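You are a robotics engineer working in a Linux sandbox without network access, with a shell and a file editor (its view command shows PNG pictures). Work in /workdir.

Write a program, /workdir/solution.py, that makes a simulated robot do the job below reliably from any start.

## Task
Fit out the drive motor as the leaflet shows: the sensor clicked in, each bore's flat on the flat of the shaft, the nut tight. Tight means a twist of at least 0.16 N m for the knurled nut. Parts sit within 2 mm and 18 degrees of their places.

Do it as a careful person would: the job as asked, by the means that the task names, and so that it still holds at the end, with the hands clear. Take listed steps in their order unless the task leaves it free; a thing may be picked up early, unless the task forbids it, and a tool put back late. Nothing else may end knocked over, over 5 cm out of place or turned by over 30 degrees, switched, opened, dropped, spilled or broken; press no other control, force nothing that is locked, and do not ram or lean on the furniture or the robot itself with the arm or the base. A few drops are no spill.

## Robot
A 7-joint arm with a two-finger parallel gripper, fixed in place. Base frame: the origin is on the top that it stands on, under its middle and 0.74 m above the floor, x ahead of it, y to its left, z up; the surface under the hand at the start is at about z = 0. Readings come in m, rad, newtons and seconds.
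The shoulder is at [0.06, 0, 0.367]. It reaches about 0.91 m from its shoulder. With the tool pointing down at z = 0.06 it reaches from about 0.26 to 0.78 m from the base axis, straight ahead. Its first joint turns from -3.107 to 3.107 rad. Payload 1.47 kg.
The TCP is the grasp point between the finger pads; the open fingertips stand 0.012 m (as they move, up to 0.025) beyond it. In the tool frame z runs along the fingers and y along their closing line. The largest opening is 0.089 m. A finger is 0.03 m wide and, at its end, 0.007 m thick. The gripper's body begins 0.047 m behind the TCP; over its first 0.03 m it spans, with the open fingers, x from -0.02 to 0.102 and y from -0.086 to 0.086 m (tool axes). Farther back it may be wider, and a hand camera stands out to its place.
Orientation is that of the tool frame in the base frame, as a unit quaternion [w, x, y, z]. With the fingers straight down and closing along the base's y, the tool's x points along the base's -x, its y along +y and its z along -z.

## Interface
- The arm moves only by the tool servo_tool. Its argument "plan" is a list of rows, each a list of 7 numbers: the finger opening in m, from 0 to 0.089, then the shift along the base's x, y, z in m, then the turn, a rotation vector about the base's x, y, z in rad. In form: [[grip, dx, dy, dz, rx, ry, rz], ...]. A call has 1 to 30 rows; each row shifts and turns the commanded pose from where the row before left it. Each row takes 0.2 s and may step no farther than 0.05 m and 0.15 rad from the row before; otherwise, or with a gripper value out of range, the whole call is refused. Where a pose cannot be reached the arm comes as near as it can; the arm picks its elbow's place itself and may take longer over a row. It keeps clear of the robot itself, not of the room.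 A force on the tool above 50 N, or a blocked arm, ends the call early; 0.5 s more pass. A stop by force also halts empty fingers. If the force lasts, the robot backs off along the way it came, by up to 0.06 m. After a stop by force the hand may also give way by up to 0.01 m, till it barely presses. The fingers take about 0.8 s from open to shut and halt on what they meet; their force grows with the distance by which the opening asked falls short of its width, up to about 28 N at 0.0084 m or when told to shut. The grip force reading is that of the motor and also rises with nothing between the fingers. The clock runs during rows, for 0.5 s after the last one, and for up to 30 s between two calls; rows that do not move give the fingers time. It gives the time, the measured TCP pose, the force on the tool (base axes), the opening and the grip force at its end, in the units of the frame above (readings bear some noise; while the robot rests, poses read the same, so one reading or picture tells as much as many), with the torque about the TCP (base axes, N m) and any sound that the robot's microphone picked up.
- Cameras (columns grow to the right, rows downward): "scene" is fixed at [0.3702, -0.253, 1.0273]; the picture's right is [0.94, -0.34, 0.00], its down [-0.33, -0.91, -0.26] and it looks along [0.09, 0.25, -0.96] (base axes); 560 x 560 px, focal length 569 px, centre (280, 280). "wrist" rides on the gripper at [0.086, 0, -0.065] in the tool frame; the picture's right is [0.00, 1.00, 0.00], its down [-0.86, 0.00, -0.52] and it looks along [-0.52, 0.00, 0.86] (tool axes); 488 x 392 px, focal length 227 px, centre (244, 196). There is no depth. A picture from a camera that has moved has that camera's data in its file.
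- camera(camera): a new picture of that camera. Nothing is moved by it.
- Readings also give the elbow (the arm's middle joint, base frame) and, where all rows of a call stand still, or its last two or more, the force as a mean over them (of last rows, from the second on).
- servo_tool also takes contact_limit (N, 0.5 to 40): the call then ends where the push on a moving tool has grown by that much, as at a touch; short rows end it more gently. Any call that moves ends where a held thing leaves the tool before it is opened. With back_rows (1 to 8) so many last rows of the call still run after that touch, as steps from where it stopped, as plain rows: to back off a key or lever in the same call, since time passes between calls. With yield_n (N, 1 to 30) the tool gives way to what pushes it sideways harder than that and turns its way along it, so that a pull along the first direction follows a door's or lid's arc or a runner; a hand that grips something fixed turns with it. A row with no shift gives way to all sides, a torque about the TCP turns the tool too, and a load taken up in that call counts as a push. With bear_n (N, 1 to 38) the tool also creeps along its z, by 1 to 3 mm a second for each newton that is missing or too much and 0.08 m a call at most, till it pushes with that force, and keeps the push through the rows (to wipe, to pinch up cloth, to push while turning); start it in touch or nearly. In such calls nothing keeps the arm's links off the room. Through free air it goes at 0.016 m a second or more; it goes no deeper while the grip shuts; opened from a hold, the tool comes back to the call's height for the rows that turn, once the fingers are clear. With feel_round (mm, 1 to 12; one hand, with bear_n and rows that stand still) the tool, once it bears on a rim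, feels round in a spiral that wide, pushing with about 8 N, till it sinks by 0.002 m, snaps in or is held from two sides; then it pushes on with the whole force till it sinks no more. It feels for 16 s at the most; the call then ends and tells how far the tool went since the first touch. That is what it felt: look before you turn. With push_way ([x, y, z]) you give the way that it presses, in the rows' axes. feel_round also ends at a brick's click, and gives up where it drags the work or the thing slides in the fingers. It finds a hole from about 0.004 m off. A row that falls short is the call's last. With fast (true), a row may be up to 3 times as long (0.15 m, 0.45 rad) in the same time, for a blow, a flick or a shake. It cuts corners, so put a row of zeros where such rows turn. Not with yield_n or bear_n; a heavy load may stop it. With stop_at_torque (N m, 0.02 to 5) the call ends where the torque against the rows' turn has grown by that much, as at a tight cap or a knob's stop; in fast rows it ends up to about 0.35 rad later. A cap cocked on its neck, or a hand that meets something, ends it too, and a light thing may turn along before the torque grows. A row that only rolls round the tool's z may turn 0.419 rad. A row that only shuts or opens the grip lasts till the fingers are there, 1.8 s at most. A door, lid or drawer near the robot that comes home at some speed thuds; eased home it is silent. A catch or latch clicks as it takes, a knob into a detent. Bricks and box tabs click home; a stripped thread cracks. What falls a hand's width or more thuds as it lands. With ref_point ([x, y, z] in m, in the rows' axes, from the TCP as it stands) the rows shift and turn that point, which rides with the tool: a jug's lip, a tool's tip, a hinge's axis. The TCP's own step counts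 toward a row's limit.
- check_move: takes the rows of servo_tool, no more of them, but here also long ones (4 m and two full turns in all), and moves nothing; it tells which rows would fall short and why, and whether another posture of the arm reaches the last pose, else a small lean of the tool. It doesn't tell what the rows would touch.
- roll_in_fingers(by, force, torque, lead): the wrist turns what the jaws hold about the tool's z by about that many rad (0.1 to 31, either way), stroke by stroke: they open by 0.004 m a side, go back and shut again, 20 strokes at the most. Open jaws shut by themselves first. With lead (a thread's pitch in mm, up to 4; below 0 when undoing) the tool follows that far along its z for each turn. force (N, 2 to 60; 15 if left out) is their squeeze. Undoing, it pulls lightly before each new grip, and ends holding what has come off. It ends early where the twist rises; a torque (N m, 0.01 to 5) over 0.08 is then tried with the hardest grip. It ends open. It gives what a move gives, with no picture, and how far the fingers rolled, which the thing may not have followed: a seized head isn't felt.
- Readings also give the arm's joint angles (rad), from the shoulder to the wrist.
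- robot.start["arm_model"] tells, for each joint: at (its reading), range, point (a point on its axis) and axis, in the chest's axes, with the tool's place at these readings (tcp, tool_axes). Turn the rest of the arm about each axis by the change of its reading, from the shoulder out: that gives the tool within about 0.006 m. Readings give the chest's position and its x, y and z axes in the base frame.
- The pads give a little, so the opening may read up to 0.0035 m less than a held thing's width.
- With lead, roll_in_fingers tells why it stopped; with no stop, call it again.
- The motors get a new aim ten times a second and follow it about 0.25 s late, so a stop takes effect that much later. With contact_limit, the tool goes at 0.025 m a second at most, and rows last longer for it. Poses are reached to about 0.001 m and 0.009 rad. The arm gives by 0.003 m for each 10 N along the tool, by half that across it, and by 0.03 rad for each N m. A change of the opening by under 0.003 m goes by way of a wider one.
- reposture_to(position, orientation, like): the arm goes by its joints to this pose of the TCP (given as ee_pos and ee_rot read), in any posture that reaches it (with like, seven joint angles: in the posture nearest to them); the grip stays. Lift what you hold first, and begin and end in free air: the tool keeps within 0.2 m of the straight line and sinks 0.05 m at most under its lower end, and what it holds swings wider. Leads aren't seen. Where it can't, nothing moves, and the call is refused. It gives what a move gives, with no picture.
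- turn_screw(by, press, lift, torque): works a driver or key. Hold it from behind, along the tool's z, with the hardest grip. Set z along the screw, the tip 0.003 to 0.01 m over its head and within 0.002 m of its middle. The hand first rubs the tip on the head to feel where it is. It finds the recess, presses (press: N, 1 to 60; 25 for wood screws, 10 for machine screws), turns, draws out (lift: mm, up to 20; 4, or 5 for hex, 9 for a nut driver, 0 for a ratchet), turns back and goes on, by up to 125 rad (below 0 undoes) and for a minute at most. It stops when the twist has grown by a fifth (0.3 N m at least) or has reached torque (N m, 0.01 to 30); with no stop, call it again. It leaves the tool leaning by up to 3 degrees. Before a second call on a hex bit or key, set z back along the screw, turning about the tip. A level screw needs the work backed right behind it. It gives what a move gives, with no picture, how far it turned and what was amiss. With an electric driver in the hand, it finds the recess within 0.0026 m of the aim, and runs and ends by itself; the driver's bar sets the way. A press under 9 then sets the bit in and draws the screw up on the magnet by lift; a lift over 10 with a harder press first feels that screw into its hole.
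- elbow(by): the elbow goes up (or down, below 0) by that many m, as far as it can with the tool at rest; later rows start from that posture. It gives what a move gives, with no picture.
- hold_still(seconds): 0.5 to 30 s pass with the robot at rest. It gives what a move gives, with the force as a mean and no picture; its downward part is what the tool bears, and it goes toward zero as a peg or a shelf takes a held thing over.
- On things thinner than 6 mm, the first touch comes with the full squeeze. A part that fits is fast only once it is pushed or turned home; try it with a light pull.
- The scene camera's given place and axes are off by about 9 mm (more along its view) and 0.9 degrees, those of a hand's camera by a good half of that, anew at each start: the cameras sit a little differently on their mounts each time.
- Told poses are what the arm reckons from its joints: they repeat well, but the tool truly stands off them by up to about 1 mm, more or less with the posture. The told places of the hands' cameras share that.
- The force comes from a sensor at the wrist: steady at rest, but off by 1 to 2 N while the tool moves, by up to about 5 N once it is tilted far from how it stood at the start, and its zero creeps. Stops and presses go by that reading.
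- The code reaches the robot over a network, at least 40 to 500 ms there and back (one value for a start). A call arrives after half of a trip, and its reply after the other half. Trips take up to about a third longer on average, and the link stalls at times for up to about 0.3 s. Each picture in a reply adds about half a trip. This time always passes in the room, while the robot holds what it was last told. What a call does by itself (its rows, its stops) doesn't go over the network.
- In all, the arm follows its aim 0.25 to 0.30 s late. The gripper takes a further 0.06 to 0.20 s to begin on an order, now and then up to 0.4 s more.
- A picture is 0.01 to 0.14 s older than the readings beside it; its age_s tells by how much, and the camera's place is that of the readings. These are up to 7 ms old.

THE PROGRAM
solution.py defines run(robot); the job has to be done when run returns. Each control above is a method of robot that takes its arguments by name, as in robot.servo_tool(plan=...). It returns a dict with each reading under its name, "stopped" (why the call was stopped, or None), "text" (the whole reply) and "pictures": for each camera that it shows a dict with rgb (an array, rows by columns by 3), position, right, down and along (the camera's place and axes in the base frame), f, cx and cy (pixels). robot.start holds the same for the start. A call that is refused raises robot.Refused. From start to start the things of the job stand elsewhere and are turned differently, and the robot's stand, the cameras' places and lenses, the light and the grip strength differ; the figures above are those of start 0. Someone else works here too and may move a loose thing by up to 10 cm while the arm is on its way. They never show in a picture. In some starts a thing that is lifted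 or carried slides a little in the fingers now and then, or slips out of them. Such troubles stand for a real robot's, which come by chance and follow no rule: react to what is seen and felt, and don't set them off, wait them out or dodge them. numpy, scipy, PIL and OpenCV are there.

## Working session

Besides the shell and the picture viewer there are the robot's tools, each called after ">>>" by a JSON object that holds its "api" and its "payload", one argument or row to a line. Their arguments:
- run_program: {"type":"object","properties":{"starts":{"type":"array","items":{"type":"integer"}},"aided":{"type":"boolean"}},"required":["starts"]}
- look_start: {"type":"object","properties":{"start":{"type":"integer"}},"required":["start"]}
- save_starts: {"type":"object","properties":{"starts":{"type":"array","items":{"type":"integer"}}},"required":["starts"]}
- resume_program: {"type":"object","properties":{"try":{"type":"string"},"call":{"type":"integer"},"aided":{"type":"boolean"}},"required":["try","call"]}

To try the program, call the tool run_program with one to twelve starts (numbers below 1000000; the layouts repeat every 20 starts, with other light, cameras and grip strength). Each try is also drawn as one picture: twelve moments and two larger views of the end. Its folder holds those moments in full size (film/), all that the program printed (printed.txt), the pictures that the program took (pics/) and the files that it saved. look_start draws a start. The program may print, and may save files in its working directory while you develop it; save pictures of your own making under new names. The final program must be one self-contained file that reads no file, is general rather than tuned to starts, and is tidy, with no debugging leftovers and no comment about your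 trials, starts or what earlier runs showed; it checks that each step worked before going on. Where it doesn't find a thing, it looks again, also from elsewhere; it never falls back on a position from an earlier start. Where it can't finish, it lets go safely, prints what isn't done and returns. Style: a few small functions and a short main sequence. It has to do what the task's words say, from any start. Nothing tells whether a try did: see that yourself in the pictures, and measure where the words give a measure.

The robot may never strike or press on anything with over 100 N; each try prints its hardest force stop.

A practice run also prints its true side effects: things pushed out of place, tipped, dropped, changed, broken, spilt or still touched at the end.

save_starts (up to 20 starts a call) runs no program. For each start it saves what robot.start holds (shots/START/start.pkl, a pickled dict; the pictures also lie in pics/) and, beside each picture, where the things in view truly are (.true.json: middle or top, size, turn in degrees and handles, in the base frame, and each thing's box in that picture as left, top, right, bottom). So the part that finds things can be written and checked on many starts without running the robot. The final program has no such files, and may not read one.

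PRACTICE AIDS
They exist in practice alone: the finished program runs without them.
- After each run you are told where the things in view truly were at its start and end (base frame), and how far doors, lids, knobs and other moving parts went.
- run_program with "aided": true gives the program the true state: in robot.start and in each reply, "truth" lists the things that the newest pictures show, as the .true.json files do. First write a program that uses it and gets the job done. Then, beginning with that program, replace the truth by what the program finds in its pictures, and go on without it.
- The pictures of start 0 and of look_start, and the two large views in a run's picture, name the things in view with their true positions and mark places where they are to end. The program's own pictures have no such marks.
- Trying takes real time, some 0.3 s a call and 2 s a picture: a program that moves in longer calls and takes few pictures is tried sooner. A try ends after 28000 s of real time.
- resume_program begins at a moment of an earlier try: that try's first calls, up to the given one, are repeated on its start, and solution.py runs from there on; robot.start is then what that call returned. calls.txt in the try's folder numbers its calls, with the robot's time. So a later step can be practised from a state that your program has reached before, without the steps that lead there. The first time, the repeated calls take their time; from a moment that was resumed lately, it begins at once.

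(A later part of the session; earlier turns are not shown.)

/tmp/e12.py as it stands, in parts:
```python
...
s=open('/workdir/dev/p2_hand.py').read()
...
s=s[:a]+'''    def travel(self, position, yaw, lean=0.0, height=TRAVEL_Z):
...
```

>>> {"api": "run_program", "payload": {
  "starts": [94,74,114,134,123,122,116,125],
  "aided": true
}}

```text
start 94: the program ran to its end; ended at 488 s after 220 calls; force stops 0; side effects: none; picture: runs/039_start94/film.png
truly, at the start (base frame, m): shaft spacer middle [0.232, 0.662, 0.005], turned -130.0 degrees; magnet disc middle [0.299, 0.169, 0.007], turned 85.0 degrees; cooling fan middle [0.111, 0.349, 0.01], turned -98.0 degrees; iron flywheel middle [0.388, 0.677, 0.012], turned -17.0 degrees; belt pulley middle [0.389, 0.278, 0.01], turned 95.0 degrees; thrust washer middle [0.23, 0.16, 0.014], turned -90.0 degrees; speed sensor middle [0.424, 0.456, 0.012], turned 52.0 degrees; knurled nut middle [0.331, 0.521, 0.007], turned 105.0 degrees
truly, at the end (base frame, m): iron flywheel middle [0.28, 0.38, 0.143], turned -91.0 degrees; belt pulley middle [0.28, 0.38, 0.165], turned -90.0 degrees; knurled nut middle [0.28, 0.38, 0.187], turned 66.0 degrees; motor leaflet middle [0.606, 0.355, 0.133], turned -90.0 degrees
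All parts are on and the nut is tight.

start 74: the program ran to its end; ended at 637 s after 315 calls; force stops 0; side effects: none; picture: runs/039_start74/film.png
truly, at the start (base frame, m): shaft spacer middle [0.231, 0.662, 0.005], turned -130.0 degrees; magnet disc middle [0.299, 0.169, 0.007], turned 85.0 degrees; cooling fan middle [0.111, 0.349, 0.01], turned -98.0 degrees; iron flywheel middle [0.388, 0.677, 0.012], turned -17.0 degrees; belt pulley middle [0.389, 0.278, 0.01], turned 95.0 degrees; thrust washer middle [0.23, 0.16, 0.014], turned -90.0 degrees; speed sensor middle [0.424, 0.456, 0.012], turned 52.0 degrees; knurled nut middle [0.331, 0.521, 0.007], turned 105.0 degrees; motor leaflet middle [0.605, 0.355, 0.133], turned -90.0 degrees
truly, at the end (base frame, m): iron flywheel middle [0.28, 0.38, 0.143], turned -94.0 degrees; belt pulley middle [0.28, 0.38, 0.165], turned -89.0 degrees; knurled nut middle [0.28, 0.38, 0.187], turned 98.0 degrees; motor leaflet middle [0.605, 0.355, 0.133], turned -90.0 degrees
All parts are on and the nut is tight.

start 114: the program ran to its end; ended at 612 s after 247 calls; force stops 0; side effects: none; picture: runs/039_start114/film.png
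truly, at the start (base frame, m): shaft spacer middle [0.231, 0.662, 0.005], turned -130.0 degrees; magnet disc middle [0.299, 0.169, 0.007], turned 85.0 degrees; cooling fan middle [0.111, 0.349, 0.01], turned -98.0 degrees; iron flywheel middle [0.388, 0.677, 0.012], turned -17.0 degrees; belt pulley middle [0.389, 0.278, 0.01], turned 95.0 degrees; thrust washer middle [0.23, 0.16, 0.014], turned -90.0 degrees; speed sensor middle [0.424, 0.456, 0.012], turned 52.0 degrees; knurled nut middle [0.331, 0.521, 0.007], turned 105.0 degrees; motor leaflet middle [0.605, 0.355, 0.133], turned -90.0 degrees
truly, at the end (base frame, m): cooling fan middle [0.28, 0.38, 0.121], turned -91.0 degrees; iron flywheel middle [0.28, 0.38, 0.143], turned -90.0 degrees; belt pulley middle [0.28, 0.38, 0.165], turned -90.0 degrees; knurled nut middle [0.28, 0.38, 0.187], turned 111.0 degrees; motor leaflet middle [0.605, 0.355, 0.133], turned -90.0 degrees
All parts are on and the nut is tight.

start 134: the program ran to its end; ended at 516 s after 232 calls; force stops 0; side effects: pressed on wallx- with the arm or base; picture: runs/039_start134/film.png
truly, at the start (base frame, m): shaft spacer middle [0.231, 0.662, 0.005], turned -130.0 degrees; magnet disc middle [0.299, 0.169, 0.007], turned 85.0 degrees; cooling fan middle [0.111, 0.349, 0.01], turned -98.0 degrees; iron flywheel middle [0.388, 0.677, 0.012], turned -17.0 degrees; belt pulley middle [0.389, 0.278, 0.01], turned 95.0 degrees; thrust washer middle [0.23, 0.16, 0.014], turned -90.0 degrees; speed sensor middle [0.424, 0.456, 0.012], turned 52.0 degrees; knurled nut middle [0.331, 0.521, 0.007], turned 105.0 degrees
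truly, at the end (base frame, m): cooling fan middle [0.28, 0.38, 0.121], turned -91.0 degrees; iron flywheel middle [0.28, 0.38, 0.143], turned -92.0 degrees; belt pulley middle [0.28, 0.38, 0.165], turned -89.0 degrees; knurled nut middle [0.28, 0.38, 0.187], turned 100.0 degrees; motor leaflet middle [0.605, 0.355, 0.133], turned -90.0 degrees
All parts are on and the nut is tight.

start 123: the program ran to its end; ended at 716 s after 339 calls; force stops 0; side effects: none; picture: runs/039_start123/film.png
truly, at the start (base frame, m): shaft spacer middle [0.195, -0.103, 0.005], turned -77.0 degrees; magnet disc middle [0.392, -0.575, 0.007], turned 106.0 degrees; cooling fan middle [0.42, -0.268, 0.01], turned -172.0 degrees; iron flywheel middle [0.145, -0.317, 0.012], turned -103.0 degrees; belt pulley middle [0.388, -0.104, 0.01], turned 124.0 degrees; thrust washer middle [0.23, -0.54, 0.014], turned -90.0 degrees; speed sensor middle [0.309, -0.186, 0.012], turned -60.0 degrees; knurled nut middle [0.212, -0.204, 0.007], turned -69.0 degrees; motor leaflet middle [0.606, -0.402, 0.133], turned -91.0 degrees
truly, at the end (base frame, m): shaft spacer middle [0.28, -0.32, 0.093], turned -141.0 degrees; magnet disc middle [0.28, -0.32, 0.104], turned -86.0 degrees; cooling fan middle [0.28, -0.32, 0.121], turned -90.0 degrees; iron flywheel middle [0.28, -0.32, 0.143], turned -92.0 degrees; belt pulley middle [0.28, -0.32, 0.165], turned -91.0 degrees; thrust washer middle [0.28, -0.32, 0.177], turned 1.0 degrees; knurled nut middle [0.28, -0.32, 0.187], turned -10.0 degrees; motor leaflet middle [0.606, -0.402, 0.133], turned -91.0 degrees
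All parts are on and the nut is tight.

start 122: the program ran to its end; ended at 515 s after 226 calls; force stops 0; side effects: none; picture: runs/039_start122/film.png
truly, at the start (base frame, m): shaft spacer middle [0.342, -0.328, 0.005], turned -87.0 degrees; magnet disc middle [0.47, -0.074, 0.007], turned 10.0 degrees; cooling fan middle [0.689, -0.369, 0.01], turned 12.0 degrees; iron flywheel middle [0.27, -0.254, 0.012], turned 20.0 degrees; belt pulley middle [0.258, -0.103, 0.01], turned -17.0 degrees; thrust washer middle [0.509, -0.325, 0.014], turned -45.0 degrees; speed sensor middle [0.362, -0.288, 0.012], turned -151.0 degrees; knurled nut middle [0.211, -0.002, 0.007], turned -31.0 degrees
truly, at the end (base frame, m): cooling fan middle [0.389, -0.135, 0.121], turned -45.0 degrees; iron flywheel middle [0.389, -0.134, 0.143], turned -47.0 degrees; belt pulley middle [0.389, -0.135, 0.165], turned -44.0 degrees; knurled nut middle [0.389, -0.134, 0.187], turned -52.0 degrees; motor leaflet middle [0.537, 0.069, 0.133], turned -43.0 degrees
All parts are on and the nut is tight.

start 116: the program ran to its end; ended at 457 s after 206 calls; force stops 0; side effects: none; picture: runs/039_start116/film.png
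truly, at the start (base frame, m): shaft spacer middle [0.21, 0.199, 0.005], turned -166.0 degrees; magnet disc middle [0.462, -0.175, 0.007], turned -39.0 degrees; cooling fan middle [0.556, 0.021, 0.01], turned 170.0 degrees; iron flywheel middle [0.336, 0.168, 0.012], turned 89.0 degrees; belt pulley middle [0.48, 0.133, 0.01], turned 2.0 degrees; thrust washer middle [0.544, -0.219, 0.014], turned -45.0 degrees; speed sensor middle [0.436, -0.315, 0.012], turned 32.0 degrees; knurled nut middle [0.312, 0.022, 0.007], turned 57.0 degrees; motor leaflet middle [0.644, 0.185, 0.133], turned -46.0 degrees
truly, at the end (base frame, m): cooling fan middle [0.425, -0.028, 0.121], turned -44.0 degrees; iron flywheel middle [0.424, -0.029, 0.143], turned -44.0 degrees; belt pulley middle [0.425, -0.028, 0.165], turned -45.0 degrees; speed sensor middle [0.446, -0.05, 0.097], turned -45.0 degrees; knurled nut middle [0.424, -0.028, 0.187], turned 116.0 degrees; motor leaflet middle [0.644, 0.185, 0.133], turned -46.0 degrees
All parts are on and the nut is tight.

start 125: the program ran to its end; ended at 463 s after 221 calls; force stops 0; side effects: none; picture: runs/039_start125/film.png
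truly, at the start (base frame, m): shaft spacer middle [0.113, 0.477, 0.005], turned -30.0 degrees; magnet disc middle [0.487, 0.128, 0.007], turned -144.0 degrees; cooling fan middle [0.495, 0.422, 0.01], turned -172.0 degrees; iron flywheel middle [0.154, 0.286, 0.012], turned 24.0 degrees; belt pulley middle [0.255, 0.423, 0.01], turned 74.0 degrees; thrust washer middle [0.64, 0.23, 0.014], turned 0.0 degrees; speed sensor middle [0.522, 0.266, 0.012], turned -102.0 degrees; knurled nut middle [0.404, 0.133, 0.007], turned 101.0 degrees; motor leaflet middle [0.377, 0.597, 0.133], turned 3.0 degrees
truly, at the end (base frame, m): iron flywheel middle [0.42, 0.28, 0.143], turned 2.0 degrees; belt pulley middle [0.42, 0.28, 0.165], turned -1.0 degrees; knurled nut middle [0.42, 0.28, 0.187], turned 118.0 degrees; motor leaflet middle [0.377, 0.597, 0.133], turned 3.0 degrees
All parts are on and the nut is tight.
```

```bash
cd /workdir; r=$(ls -t runs | head -1 | cut -c1-3); python3 dev/events.py runs/${r}_* | sed 's/\[array[^|]*\])\]//g' | cut -c1-700; cat > dev/elb.py <<'EOF'
import sys,numpy as np
for run in sys.argv[1:]:
    T=np.loadtxt(run+'/track.txt'); p=T[:,1:3]-[0.06,0]; e=T[:,4:6]-[0.06,0]; h=p/np.linalg.norm(p,axis=1)[:,None]
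    b=(e*h).sum(1); k=b.argmin(); s=h[:,0]*e[:,1]-h[:,1]*e[:,0]
    print(run[5:],'back',b[k].round(2),'at r,z',np.linalg.norm(p[k]).round(2),T[k,3].round(2),'side',s.min().round(2),s.max().round(2),'x',T[:,4].min().round(2),'y',T[:,5].min().round(2),T[:,5].max().round(2))
EOF
python3 dev/elb.py runs/${r}_*; grep -l "hardest press" runs/${r}_*/log.txt
```

```text
039_start114 sensor0 | spacer0 | disc0 | fan0 NO GRIP@0.038 ([0.081, 0.429, 0.01], 0, 36)  | flywheel0 aside | flywheel1 | pulley0 | washer0 | nut0
039_start116 sensor0 f | spacer0 | disc0 | fan0 | flywheel0 | pulley0 | washer0 | nut0
039_start122 sensor0 f | spacer0 | disc0 | fan0 | flywheel0 | pulley0 | washer0 | nut0 aside | nut1 f
039_start123 sensor0 SLID[ 0.3  1.  -2.1 -0.4]t0 f | spacer0 aside | spacer1 SLID[ 0.4 -0.4 -6.5 -2.5]t0 | disc0 LEFT[ 0.39 -0.57  0.24]row 8 q0.25 | disc1 | fan0 SLID[-5.8 -0.5 -0.4  0.8]t0 | flywheel0 q0.21 | flywheel1 q0.12 ([0.106, -0.274, 0.012], 0, 53)  | pulley0 LEFT[ 0.28 -0.32  0.24]row 24 q0.34 | pulley1 q0.06 ([0.339, -0.202, 0.01], 0, 70)  | washer0 | nut0
039_start125 sensor0 aside | sensor1 | spacer0 | disc0 | fan0 | flywheel0 | pulley0 | washer0 | nut0
039_start134 sensor0 f | spacer0 | disc0 ARM HIT [0.3209, 0.2207, 0.2983] [0.1389, -0.1589, 0.6059] | fan0 | flywheel0 aside | flywheel1 | pulley0 | washer0 f f f f | nut0
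039_start74 sensor0 | spacer0 | disc0 ARM HIT [0.3203, 0.2231, 0.2978] [0.146, -0.162, 0.601] | fan0 | flywheel0 LEFT[0.36 0.61 0.24]row 7 | flywheel1 q0.05 ([0.381, 0.661, 0.012], 0, 41)  aside | flywheel2 SLID[ 0.3  0.6 -4.9 -3.8]t1 | pulley0 | washer0 LEFT[0.23 0.16 0.16]row 1 q0.3 | washer1 NO GRIP@0.034 ([0.253, 0.195, 0.002], 0, 67)  NO GRIP@0.035 | nut0
039_start94 sensor0 | spacer0 | disc0 | fan0 | flywheel0 aside | flywheel1 | pulley0 | washer0 | nut0
039_start114 back -0.09 at r,z 0.23 0.15 side -0.08 0.19 x -0.08 y -0.11 0.29
039_start116 back -0.1 at r,z 0.33 0.36 side -0.07 0.23 x -0.1 y -0.19 0.22
039_start122 back -0.11 at r,z 0.16 0.16 side -0.07 0.11 x -0.05 y -0.17 0.11
039_start123 back -0.13 at r,z 0.17 0.15 side -0.16 0.09 x -0.09 y -0.24 0.12
039_start125 back -0.08 at r,z 0.3 0.23 side -0.1 0.09 x 0.01 y -0.1 0.22
039_start134 back -0.09 at r,z 0.23 0.15 side -0.17 0.06 x -0.05 y -0.16 0.26
039_start74 back -0.09 at r,z 0.23 0.15 side -0.18 0.13 x -0.07 y -0.17 0.29
039_start94 back -0.1 at r,z 0.23 0.15 side -0.11 0.19 x -0.08 y -0.13 0.29
runs/039_start134/log.txt
runs/039_start74/log.txt
```

```bash
cd /workdir; ls dev; wc -l dev/*.py; cat dev/build.sh; ls runs | tail -30
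```

```text
base.py
build.sh
cl.sh
dbg.py
elb.py
events.py
geo.py
lib.py
mont.py
old
old2
old3
old4
p1_vision.py
p2_hand.py
p3_parts.py
p4_room.py
p5_job.py
show.sh
sub.py
tri.py
   78 dev/base.py
   76 dev/dbg.py
    5 dev/elb.py
   33 dev/events.py
   95 dev/geo.py
   24 dev/lib.py
   19 dev/mont.py
  255 dev/p1_vision.py
  146 dev/p2_hand.py
  148 dev/p3_parts.py
  199 dev/p4_room.py
  260 dev/p5_job.py
    2 dev/sub.py
   32 dev/tri.py
 1372 total
cd /workdir; cat dev/p1_vision.py dev/p3_parts.py dev/p2_hand.py dev/p4_room.py dev/p5_job.py dev/dbg.py | sed "s/@DROP@/${1:-0}/" > solution.py; python3 -c "import ast;ast.parse(open('solution.py').read())"; wc -l solution.py
035_start87
036_start88
036_start89
036_start90
036_start91
037_start88
037_start90
037_start91
037_start92
037_start93
038_start100
038_start101
038_start102
038_start103
038_start80
038_start83
038_start94
038_start95
038_start96
038_start97
038_start98
038_start99
039_start114
039_start116
039_start122
039_start123
039_start125
039_start134
039_start74
039_start94
```

```bash
cd /workdir; cat dev/p2_hand.py
```

```text
OPEN = 0.089
SPARE = 0.014
TIP, PALM = 0.025, 0.045
TRAVEL_Z = 0.27
MAX_ROLL = 2.8


def bearing(point):
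    return np.arctan2(point[1] - SHOULDER[1], point[0] - SHOULDER[0])


def tool_axes(yaw, lean=0.0):
    """Fingers down with the camera on the side of yaw; lean tips the fingers toward that side."""
    return rot(UP * yaw) @ rot([0, -lean, 0]) @ np.diag([1.0, -1.0, -1.0])


class Hand:
    """Moves the tool and keeps the last reply. A move gives True if nothing stopped it."""

    def __init__(self, robot):
        self.robot, self.opening, self.width, self.mount = robot, OPEN, 0.0, np.zeros(6)
        self.snapped, self.inner = False, 0.33
        self.note(robot.start)

    def note(self, reply):
        self.reply, self.position, self.joints = reply, np.array(reply["ee_pos"]), reply["joint angles"]
        self.axes = Rotation.from_quat(np.roll(reply["ee_rot"], -1)).as_matrix()
        self.yaw, self.lean = np.arctan2(self.axes[0, 1], -self.axes[1, 1]), np.arcsin(self.axes[2, 0])
        self.snapped |= "snap" in str(reply.get("heard"))
        if "arm was blocked" in str(reply.get("stopped")):
            self.inner = min(self.inner + 0.03, 0.42)
        return not reply.get("stopped") and "out of reach" not in reply["text"]

    def send(self, steps, rest=0, shut=0, **options):
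        """Run steps, the first shut of them with the grip shut, and then rest rows that stand still."""
        plan = [[float(v) for v in (self.opening * (k >= shut), *step)] for k, step in enumerate([*steps, *np.zeros((rest, 6))])]
        return all(self.note(self.robot.servo_tool(plan=plan[first:first + 30], **options))
                   for first in range(0, len(plan), 30))

    def shift(self, way, turn=0.0, step=0.04, **options):
        count = int(max(np.linalg.norm(way) / step, abs(turn) / 0.13)) + 1
        return self.send([np.r_[way, UP * turn] / count] * count, **options)

    def over(self, point, z):
        """The nearest point at a height that is in easy reach and keeps the elbow from swinging out behind the robot."""
        return SHOULDER * [1, 1, 0] + np.clip(apart(point, SHOULDER), self.inner, 0.66) * heading(bearing(point)) + UP * z

    def way_up(self, point, height):
        """Corners of the way from a point up to a height: straight up and then, near the base, outward."""
        top = self.over(point, max(height, point[2]))
        z = np.interp(apart(point, SHOULDER), (self.inner - 0.09, self.inner), (0.155, top[2]))
        return [np.r_[point[:2], z], top] if point[2] < z < top[2] else [top]

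    def rise(self, height):
        return all(self.shift(corner - self.position) for corner in self.way_up(self.position, height))

    def go(self, position, yaw, lean=0.0, step=0.04, **options):
        """Go straight to a pose, turning the way that keeps the last joint in its range; a long turn begins first."""
        turn, tip, way = wrap(yaw - self.yaw), lean - self.lean, position - self.position
        roll = self.joints[6] + wrap(bearing(position) - bearing(self.position)) - turn
        turn += 2 * np.pi * np.sign(roll) * (abs(roll) > 3.3 and abs(turn) > 0.4)
        shifts = int(np.linalg.norm(way) / step) + 1
        count = max(shifts, int(np.hypot(turn, tip) / 0.12) + 1)
        stages = [self.axes] + [tool_axes(self.yaw + turn * k, self.lean + tip * k) for k in np.arange(1, count + 1) / count]
        return self.send([np.r_[way / shifts * (k >= count - shifts), Rotation.from_matrix(stages[k + 1] @ stages[k].T).as_rotvec()]
                          for k in range(count)], **options)

    def travel(self, position, yaw, lean=0.0, height=TRAVEL_Z):
        """Go up, across at a height that clears the motor (upright, if a lean is steep), and down to a pose."""
        steepest = max(abs(lean), abs(self.lean))
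        down = self.way_up(position, height + 0.05 * steepest)[::-1]
        return (self.rise(height + 0.05 * steepest)
                and (steepest < 0.35 or self.go(self.position, self.yaw) and self.go(down[0], yaw))
                and all(self.go(corner, yaw, lean) for corner in down if np.linalg.norm(corner - position) > 0.01)
                and self.go(position, yaw, lean, rest=2))

    def swing(self, position, yaw):
        """Go through free air to an upright pose with the elbow up and the wrist unwound."""
        like = [bearing(position), 0, 0, 2.0, 0, 1.1, wrap(bearing(position) - yaw)]
        try:
            return self.note(self.robot.reposture_to(
                position=[float(v) for v in position], like=[float(v) for v in like],
                orientation=np.roll(Rotation.from_matrix(tool_axes(yaw)).as_quat(), 1).tolist()))
        except self.robot.Refused:
            return self.go(position, yaw)

    def wait_over(self, place):
        """Come to rest high over a place, in an easy posture."""
        yaw = bearing(place) - np.clip(wrap(bearing(self.position) - self.yaw), -2.6, 2.6)
        if not self.travel(self.over(place, 0.3), yaw) or max(abs(self.joints[2]), abs(self.joints[4])) > 0.8:
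            self.rise(0.36)
            self.swing(self.over(place, 0.36), yaw)

    def open_for(self, width):
        self.opening = min(width + SPARE, OPEN)

    def take(self, width):
        self.opening, self.width = 0.0, width
        return self.send([], rest=3) and self.holds()

    def holds(self):
        return self.opening == 0 and abs(self.reply["grip_width"] - self.width) < 0.003

    def let_go(self):
        """Ease any sideways strain, then open."""
        self.send([], rest=3, yield_n=3)
        self.open_for(self.width)
        self.send([], rest=3)

    def look(self, camera="wrist"):
        picture = self.robot.camera(camera=camera)["pictures"][camera]
        return View(picture, self.mount if camera == "wrist" else np.zeros(6))

    def look_round(self, place, heights, back=0.0):
        """Pictures from all sides over a place, one for each height; back draws the camera in over it."""
        self.opening, views = OPEN, []
        rolls = np.copysign(np.pi, self.joints[6]) * (1 - (2 * np.arange(len(heights)) + 1) / len(heights))
        for yaw, z in zip(bearing(place) - rolls, heights):
            self.go(self.over(place[:3] - back * heading(yaw), z), yaw, rest=2)
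            views.append(self.look())
        return views


def find_motor(hand):
    """Find the motor and, by looking at it from all sides, the hand camera's true mount."""
    for way in (None, 0.0, -0.8, 0.8, -0.4, 0.4):
        hand.rise(0.40)
        if way is not None:
            hand.swing(SHOULDER + 0.38 * heading(np.array(way)) + UP * 0.05, way + 2.6 * np.sign(way + 0.1))
        guess, score = max(map(spot_motor, (hand.look("scene"), hand.look())), key=lambda spot: spot[1])
        log('spot', guess, score)  # dbg
        if score < 0.25 or not 0.2 < apart(guess, SHOULDER) < 0.65:
            continue
        hand.swing(hand.over(guess, 0.36), bearing(guess))
        guess, score = spot_motor(hand.look(), guess, 0.16)
        log('spot2', guess, score)  # dbg
        if score < 0.25:
            continue
        motor, mount, quality = fit_motor(hand.look_round(guess, (0.28, 0.225, 0.28, 0.225)), guess)
        log('motor', motor, mount, quality)  # dbg
        if quality > 0.5:
            hand.mount = mount
            return motor
    return None
```

```bash
cd /workdir; cat dev/p5_job.py
```

```text
CARRY_Z = 0.215
CHECK_Z = 0.235
THREAD_Z = 0.183
TRIES = 12


def seat_of(part, motor):
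    return np.r_[placed(np.array([SOCKET_X * (part is SENSOR), 0, part.seat]), motor), motor[3]]


def locate(hand, room, part, place, least):
    """Come to hover over a part that is thought to be at a place; gives its pose and the grasp, or None."""
    yaw = hand.yaw + bearing(place) - bearing(hand.position)
    shape, pose, quality, views = part._replace(half=()), np.r_[place[:3], yaw], 0.0, []
    for loyalty in (0.004, 0.01, 0.02, 0.1, 0.1, 0.1):
        grasp = plan_grasp(room, shape, pose, yaw, loyalty)
        if grasp is None:
            return None
        hover, yaw = grasp.position - HOVER * tool_axes(grasp.yaw, grasp.lean)[:, 2], grasp.yaw
        if views and np.linalg.norm(hover - hand.position) < 0.015 and abs(wrap(yaw - hand.yaw)) < 0.3:
            return pose, grasp._replace(direct=grasp.direct and quality > (0.3 if part is WASHER else 0.45))
        hand.open_for(grasp.width)
        if not hand.travel(hover, yaw, grasp.lean):
            say(hand, 'travel failed')  # dbg
            room.blocked.append(grasp)
            hand.wait_over(room.motor)
            continue
        views.append(hand.look())
        shape, pose, quality = recognise(views, part, pose)
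        shape = shape._replace(turn=QUARTER_TURN) if room.nut_inverted else shape
        compare(hand, shape, pose, quality)  # dbg
        if quality < least:
            return None
        if part in (SPACER, PULLEY, NUT) and not shape.turn and quality < 0.65 and len(views) < 3:
            yaw += np.copysign(np.pi / 2, wrap(bearing(pose) - yaw))  # it may be lying end on: look from the side
    return None


def pick(hand, room, part, place, least):
    """Grip a part where it lies; gives its pose and the grasp, or None."""
    for _ in range(3):
        found = locate(hand, room, part, place, least)
        if found is None:
            return None
        place, grasp = found
        down = HOVER * tool_axes(grasp.yaw, grasp.lean)[:, 2]
        if hand.go(grasp.position - 0.8 * down, grasp.yaw, grasp.lean):
            hand.go(grasp.position, grasp.yaw, grasp.lean, step=0.005, contact_limit=5)
        short = np.linalg.norm(grasp.position - hand.position)
        if short < 0.006 and hand.take(grasp.width):
            say(hand, 'gripped')  # dbg
            room.forget(place)
            return place, grasp._replace(direct=grasp.direct and short < 0.003)
        say(hand, 'no grip')  # dbg
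        hand.look()  # dbg
        hand.open_for(grasp.width)
        hand.send([], rest=3)
        hand.shift(-down)
        if short < 0.006:
            return None
        room.blocked.append(grasp)
    return None


def search(hand, room, part, last):
    """Places to try for a part, each with the least quality of fit that confirms it, looking ever further."""
    if last is not None:
        yield last, 0.22
    for _ in range(2):
        room.survey(hand)
        log('   note', hand.seen.get(part.name), room.changes)  # dbg
        yield from ((place, 0.22) for place in room.guesses(part))
        strays = room.unclaimed(part, room.changes)
        yield from ((place, 0.38) for place in strays)
        for centre in [*strays, room.motor] + [last] * (last is not None):
            yield from ((place, 0.45) for place in room.comb(hand, part, centre))


def set_aside(hand, room, grasp):
    """Put the held part down on open table, where it can be taken in a better grip; gives that place."""
    goal = plan_set_down(room, grasp, hand.position)
    if abs(grasp.lean) > 0.45:
        hand.shift(-HOVER * hand.axes[:, 2])
    if goal is not None:
        hand.travel(goal.position + UP * 0.045, goal.yaw, goal.lean)
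    say(hand, 'carried')  # dbg
    on_edge = grasp.turn_to == FLIP[1]
    place = room.grounded(hand.position + 0.018 * hand.axes[:, 2] - 0.05 * on_edge * heading(hand.yaw))
    log('   aside', place)  # dbg
    put_down(hand, on_edge)
    return place


def put_down(hand, on_edge=False):
    """Lower what is held till it rests, let go and draw back; a part on its edge is drawn over as the fingers open."""
    if hand.holds():
        hand.shift(UP * (hand_depth(hand.width, hand.lean) - hand.position[2] - 0.005), step=0.004, contact_limit=4)
        say(hand, 'set down')  # dbg
        hand.look()  # dbg
        if on_edge:
            hand.open_for(hand.width)
            hand.shift(-DRAG * heading(hand.yaw), step=0.016, shut=2)
        else:
            hand.let_go()
        hand.look()  # dbg
        hand.shift(0.02 * UP - 0.04 * hand.axes[:, 2])


class Held:
    """A part in the fingers. Its pose is followed in the pictures of the hand camera, which rides along."""

    def __init__(self, hand, part, pose, lean):
        self.hand, self.part, self.lean, self.turn = hand, part, lean, pose[3] - hand.yaw
        self.fit(hand.look(), pose, level(0.003))

    def fit(self, view, guess, *searches):
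        """Of several searches, a later one counts only if it fits clearly better."""
        self.view, best = view, -1.0
        for pose, quality in (fit_part(view, self.part, guess, search) for search in searches):
            if quality > best + 0.08:
                self.pose, best = pose, quality
        compare(self.hand, self.part, self.pose, best)  # dbg
        self.offset = (self.hand.position - self.pose[:3]) @ rot(UP * self.hand.yaw)

    def hand_pose(self, goal):
        """The pose of the hand that puts the part's foot at a goal."""
        yaw = goal[3] - self.turn
        return goal[:3] + rot(UP * yaw) @ self.offset, yaw, self.lean

    def carry(self, goal):
        """Bring the part to a goal and see whether it has slid down or aside; False if it did not get there."""
        done = self.hand.travel(*self.hand_pose(goal), CARRY_Z + self.offset[2])
        say(self.hand, 'carried')  # dbg
        if not done or not self.hand.holds():
            return False
        view = self.hand.look()
        foot = view.eye + view.axes @ self.view.axes.T @ (self.pose[:3] - self.view.eye)
        compare(self.hand, self.part, np.r_[foot, self.hand.yaw + self.turn], -1)  # dbg
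        self.fit(view, np.r_[foot, self.hand.yaw + self.turn], plumb(-0.012, 0.002), level(0.009))
        return True


def lower(hand, held):
    """Lower the held part toward its seat, feeling for the way where it catches; True once it is down."""
    part, down = held.part, held.part.entry + held.offset[2]
    lowest = 0.0 if part is SENSOR else STUD_Z - PALM
    hand.shift(UP * min(max(down - (0.005 if part is NUT else 0.002), lowest) - hand.position[2], 0), step=0.004, contact_limit=9)
    say(hand, 'down %.4f' % down)  # dbg
    for turn in (0.0, 0.0, 0.12, -0.24, None):
        if hand.snapped if part is SENSOR else hand.position[2] < max(down, lowest) + 0.0025:
            return True
        if turn is None or not hand.holds():
            return False
        hand.shift(UP * 0.001, turn * (part.keyed or part is SENSOR))
        hand.send([], rest=3, bear_n=10 if part is SENSOR else 5, feel_round=4, push_way=[0, 0, -1])
        say(hand, 'felt')  # dbg


def tighten(hand):
    """Run the nut down; True once the twist has reached the torque asked for."""
    for _ in range(5):
        hand.note(hand.robot.roll_in_fingers(by=20, lead=1.25, torque=0.25))
        say(hand, 'rolled')  # dbg
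        if "torque asked for" in str(hand.reply["stopped"]):
            return True
    return False


def fit_on(hand, room, held):
    """Put the held part on the motor; True if it was felt to go home."""
    part, goal = held.part, seat_of(held.part, room.motor)
    goal[2] = SOCKET_Z + 0.014 if part is SENSOR else CARRY_Z
    if part is SENSOR:
        goal[3] += np.pi * round(held.turn / np.pi)
    elif not part.keyed:
        goal[3] = bearing(goal) + held.turn
    if apart(held.pose, goal) > 0.004 and not held.carry(goal):
        return False
    log('   off goal', (held.pose[:3] - goal[:3]) * 1000, np.degrees(wrap(held.pose[3] - goal[3])))  # dbg
    hand.go(*held.hand_pose(np.r_[goal[:2], held.pose[2], goal[3]]))
    if not lower(hand, held):
        return False
    hand.look()  # dbg
    room.nut_inverted = part is NUT and hand.position[2] - held.offset[2] < THREAD_Z
    if room.nut_inverted:
        return False
    done = part is not NUT or tighten(hand)
    hand.let_go()
    say(hand, 'released')  # dbg
    hand.rise(CHECK_Z)
    return done


def see_on_motor(hand, room, part, felt):
    """Look for a part on its seat or caught above it; gives its pose or None."""
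    seat = seat_of(part, room.motor)
    for turn in (None, 0.0, 0.8, -0.8)[not felt:]:
        if turn is not None:
            hand.opening = OPEN
            hand.travel(np.r_[seat[:2], CHECK_Z], bearing(seat) + turn)
        view = hand.look()
        for search, least in ((plumb(-0.002, 0.002, 0.0003), 0.38 if felt else 0.47),
                              (plumb(0.002, STUD_Z + 0.002 - part.seat, 0.001), 0.5)):
            pose, quality = fit_part(view, part, seat, search)
            compare(hand, part, pose, quality)  # dbg
            if quality > least and has_colour(view, part, pose):
                return pose
    return None


def mount_part(hand, room, part):
    """Fetch a part and fit it, starting over from wherever it ends up; True once it is seated."""
    place = next(iter(room.guesses(part)), None)
    for attempt in range(TRIES):
        hand.part = part.name  # dbg
        log(part.name, attempt)  # dbg
        hand.wait_over(room.motor if place is None else place)
        found = next(filter(None, (pick(hand, room, part, *spot) for spot in search(hand, room, part, place))), None)
        if found is None:
            return False
        place, grasp = found
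        room.nut_inverted &= not grasp.turn_to
        if meddle(hand, room, part, grasp): continue  # dbg
        felt = grasp.direct and fit_on(hand, room, Held(hand, part, place, grasp.lean))
        if hand.holds():
            place = set_aside(hand, room, grasp)
            continue
        if part is SENSOR and hand.snapped:
            return True
        seen = see_on_motor(hand, room, part, felt)
        if seen is not None and seen[2] < part.seat + 0.006 and (felt or part not in (SENSOR, NUT)):
            room.add(part)
            return True
        place = place if seen is None else seen
    return False


def fit_out(hand, left):
    """Fit the parts in their order, striking each off the list once it is seated."""
    motor = find_motor(hand)
    if motor is None:
        print("The motor was not found.")
        return
    room = Room(motor)
    room.survey(hand)
    while left and mount_part(hand, room, left[0]):
        left.pop(0)


def run(robot):
    hand, left = Hand(robot), list(PARTS)
    try:
        fit_out(hand, left)
    except robot.Refused as refusal:
        print("A move was refused:", refusal)
    put_down(hand)
    hand.rise(0.33)
    print("Not fitted: " + ", ".join(part.name for part in left) if left else "All parts are on and the nut is tight.")
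```

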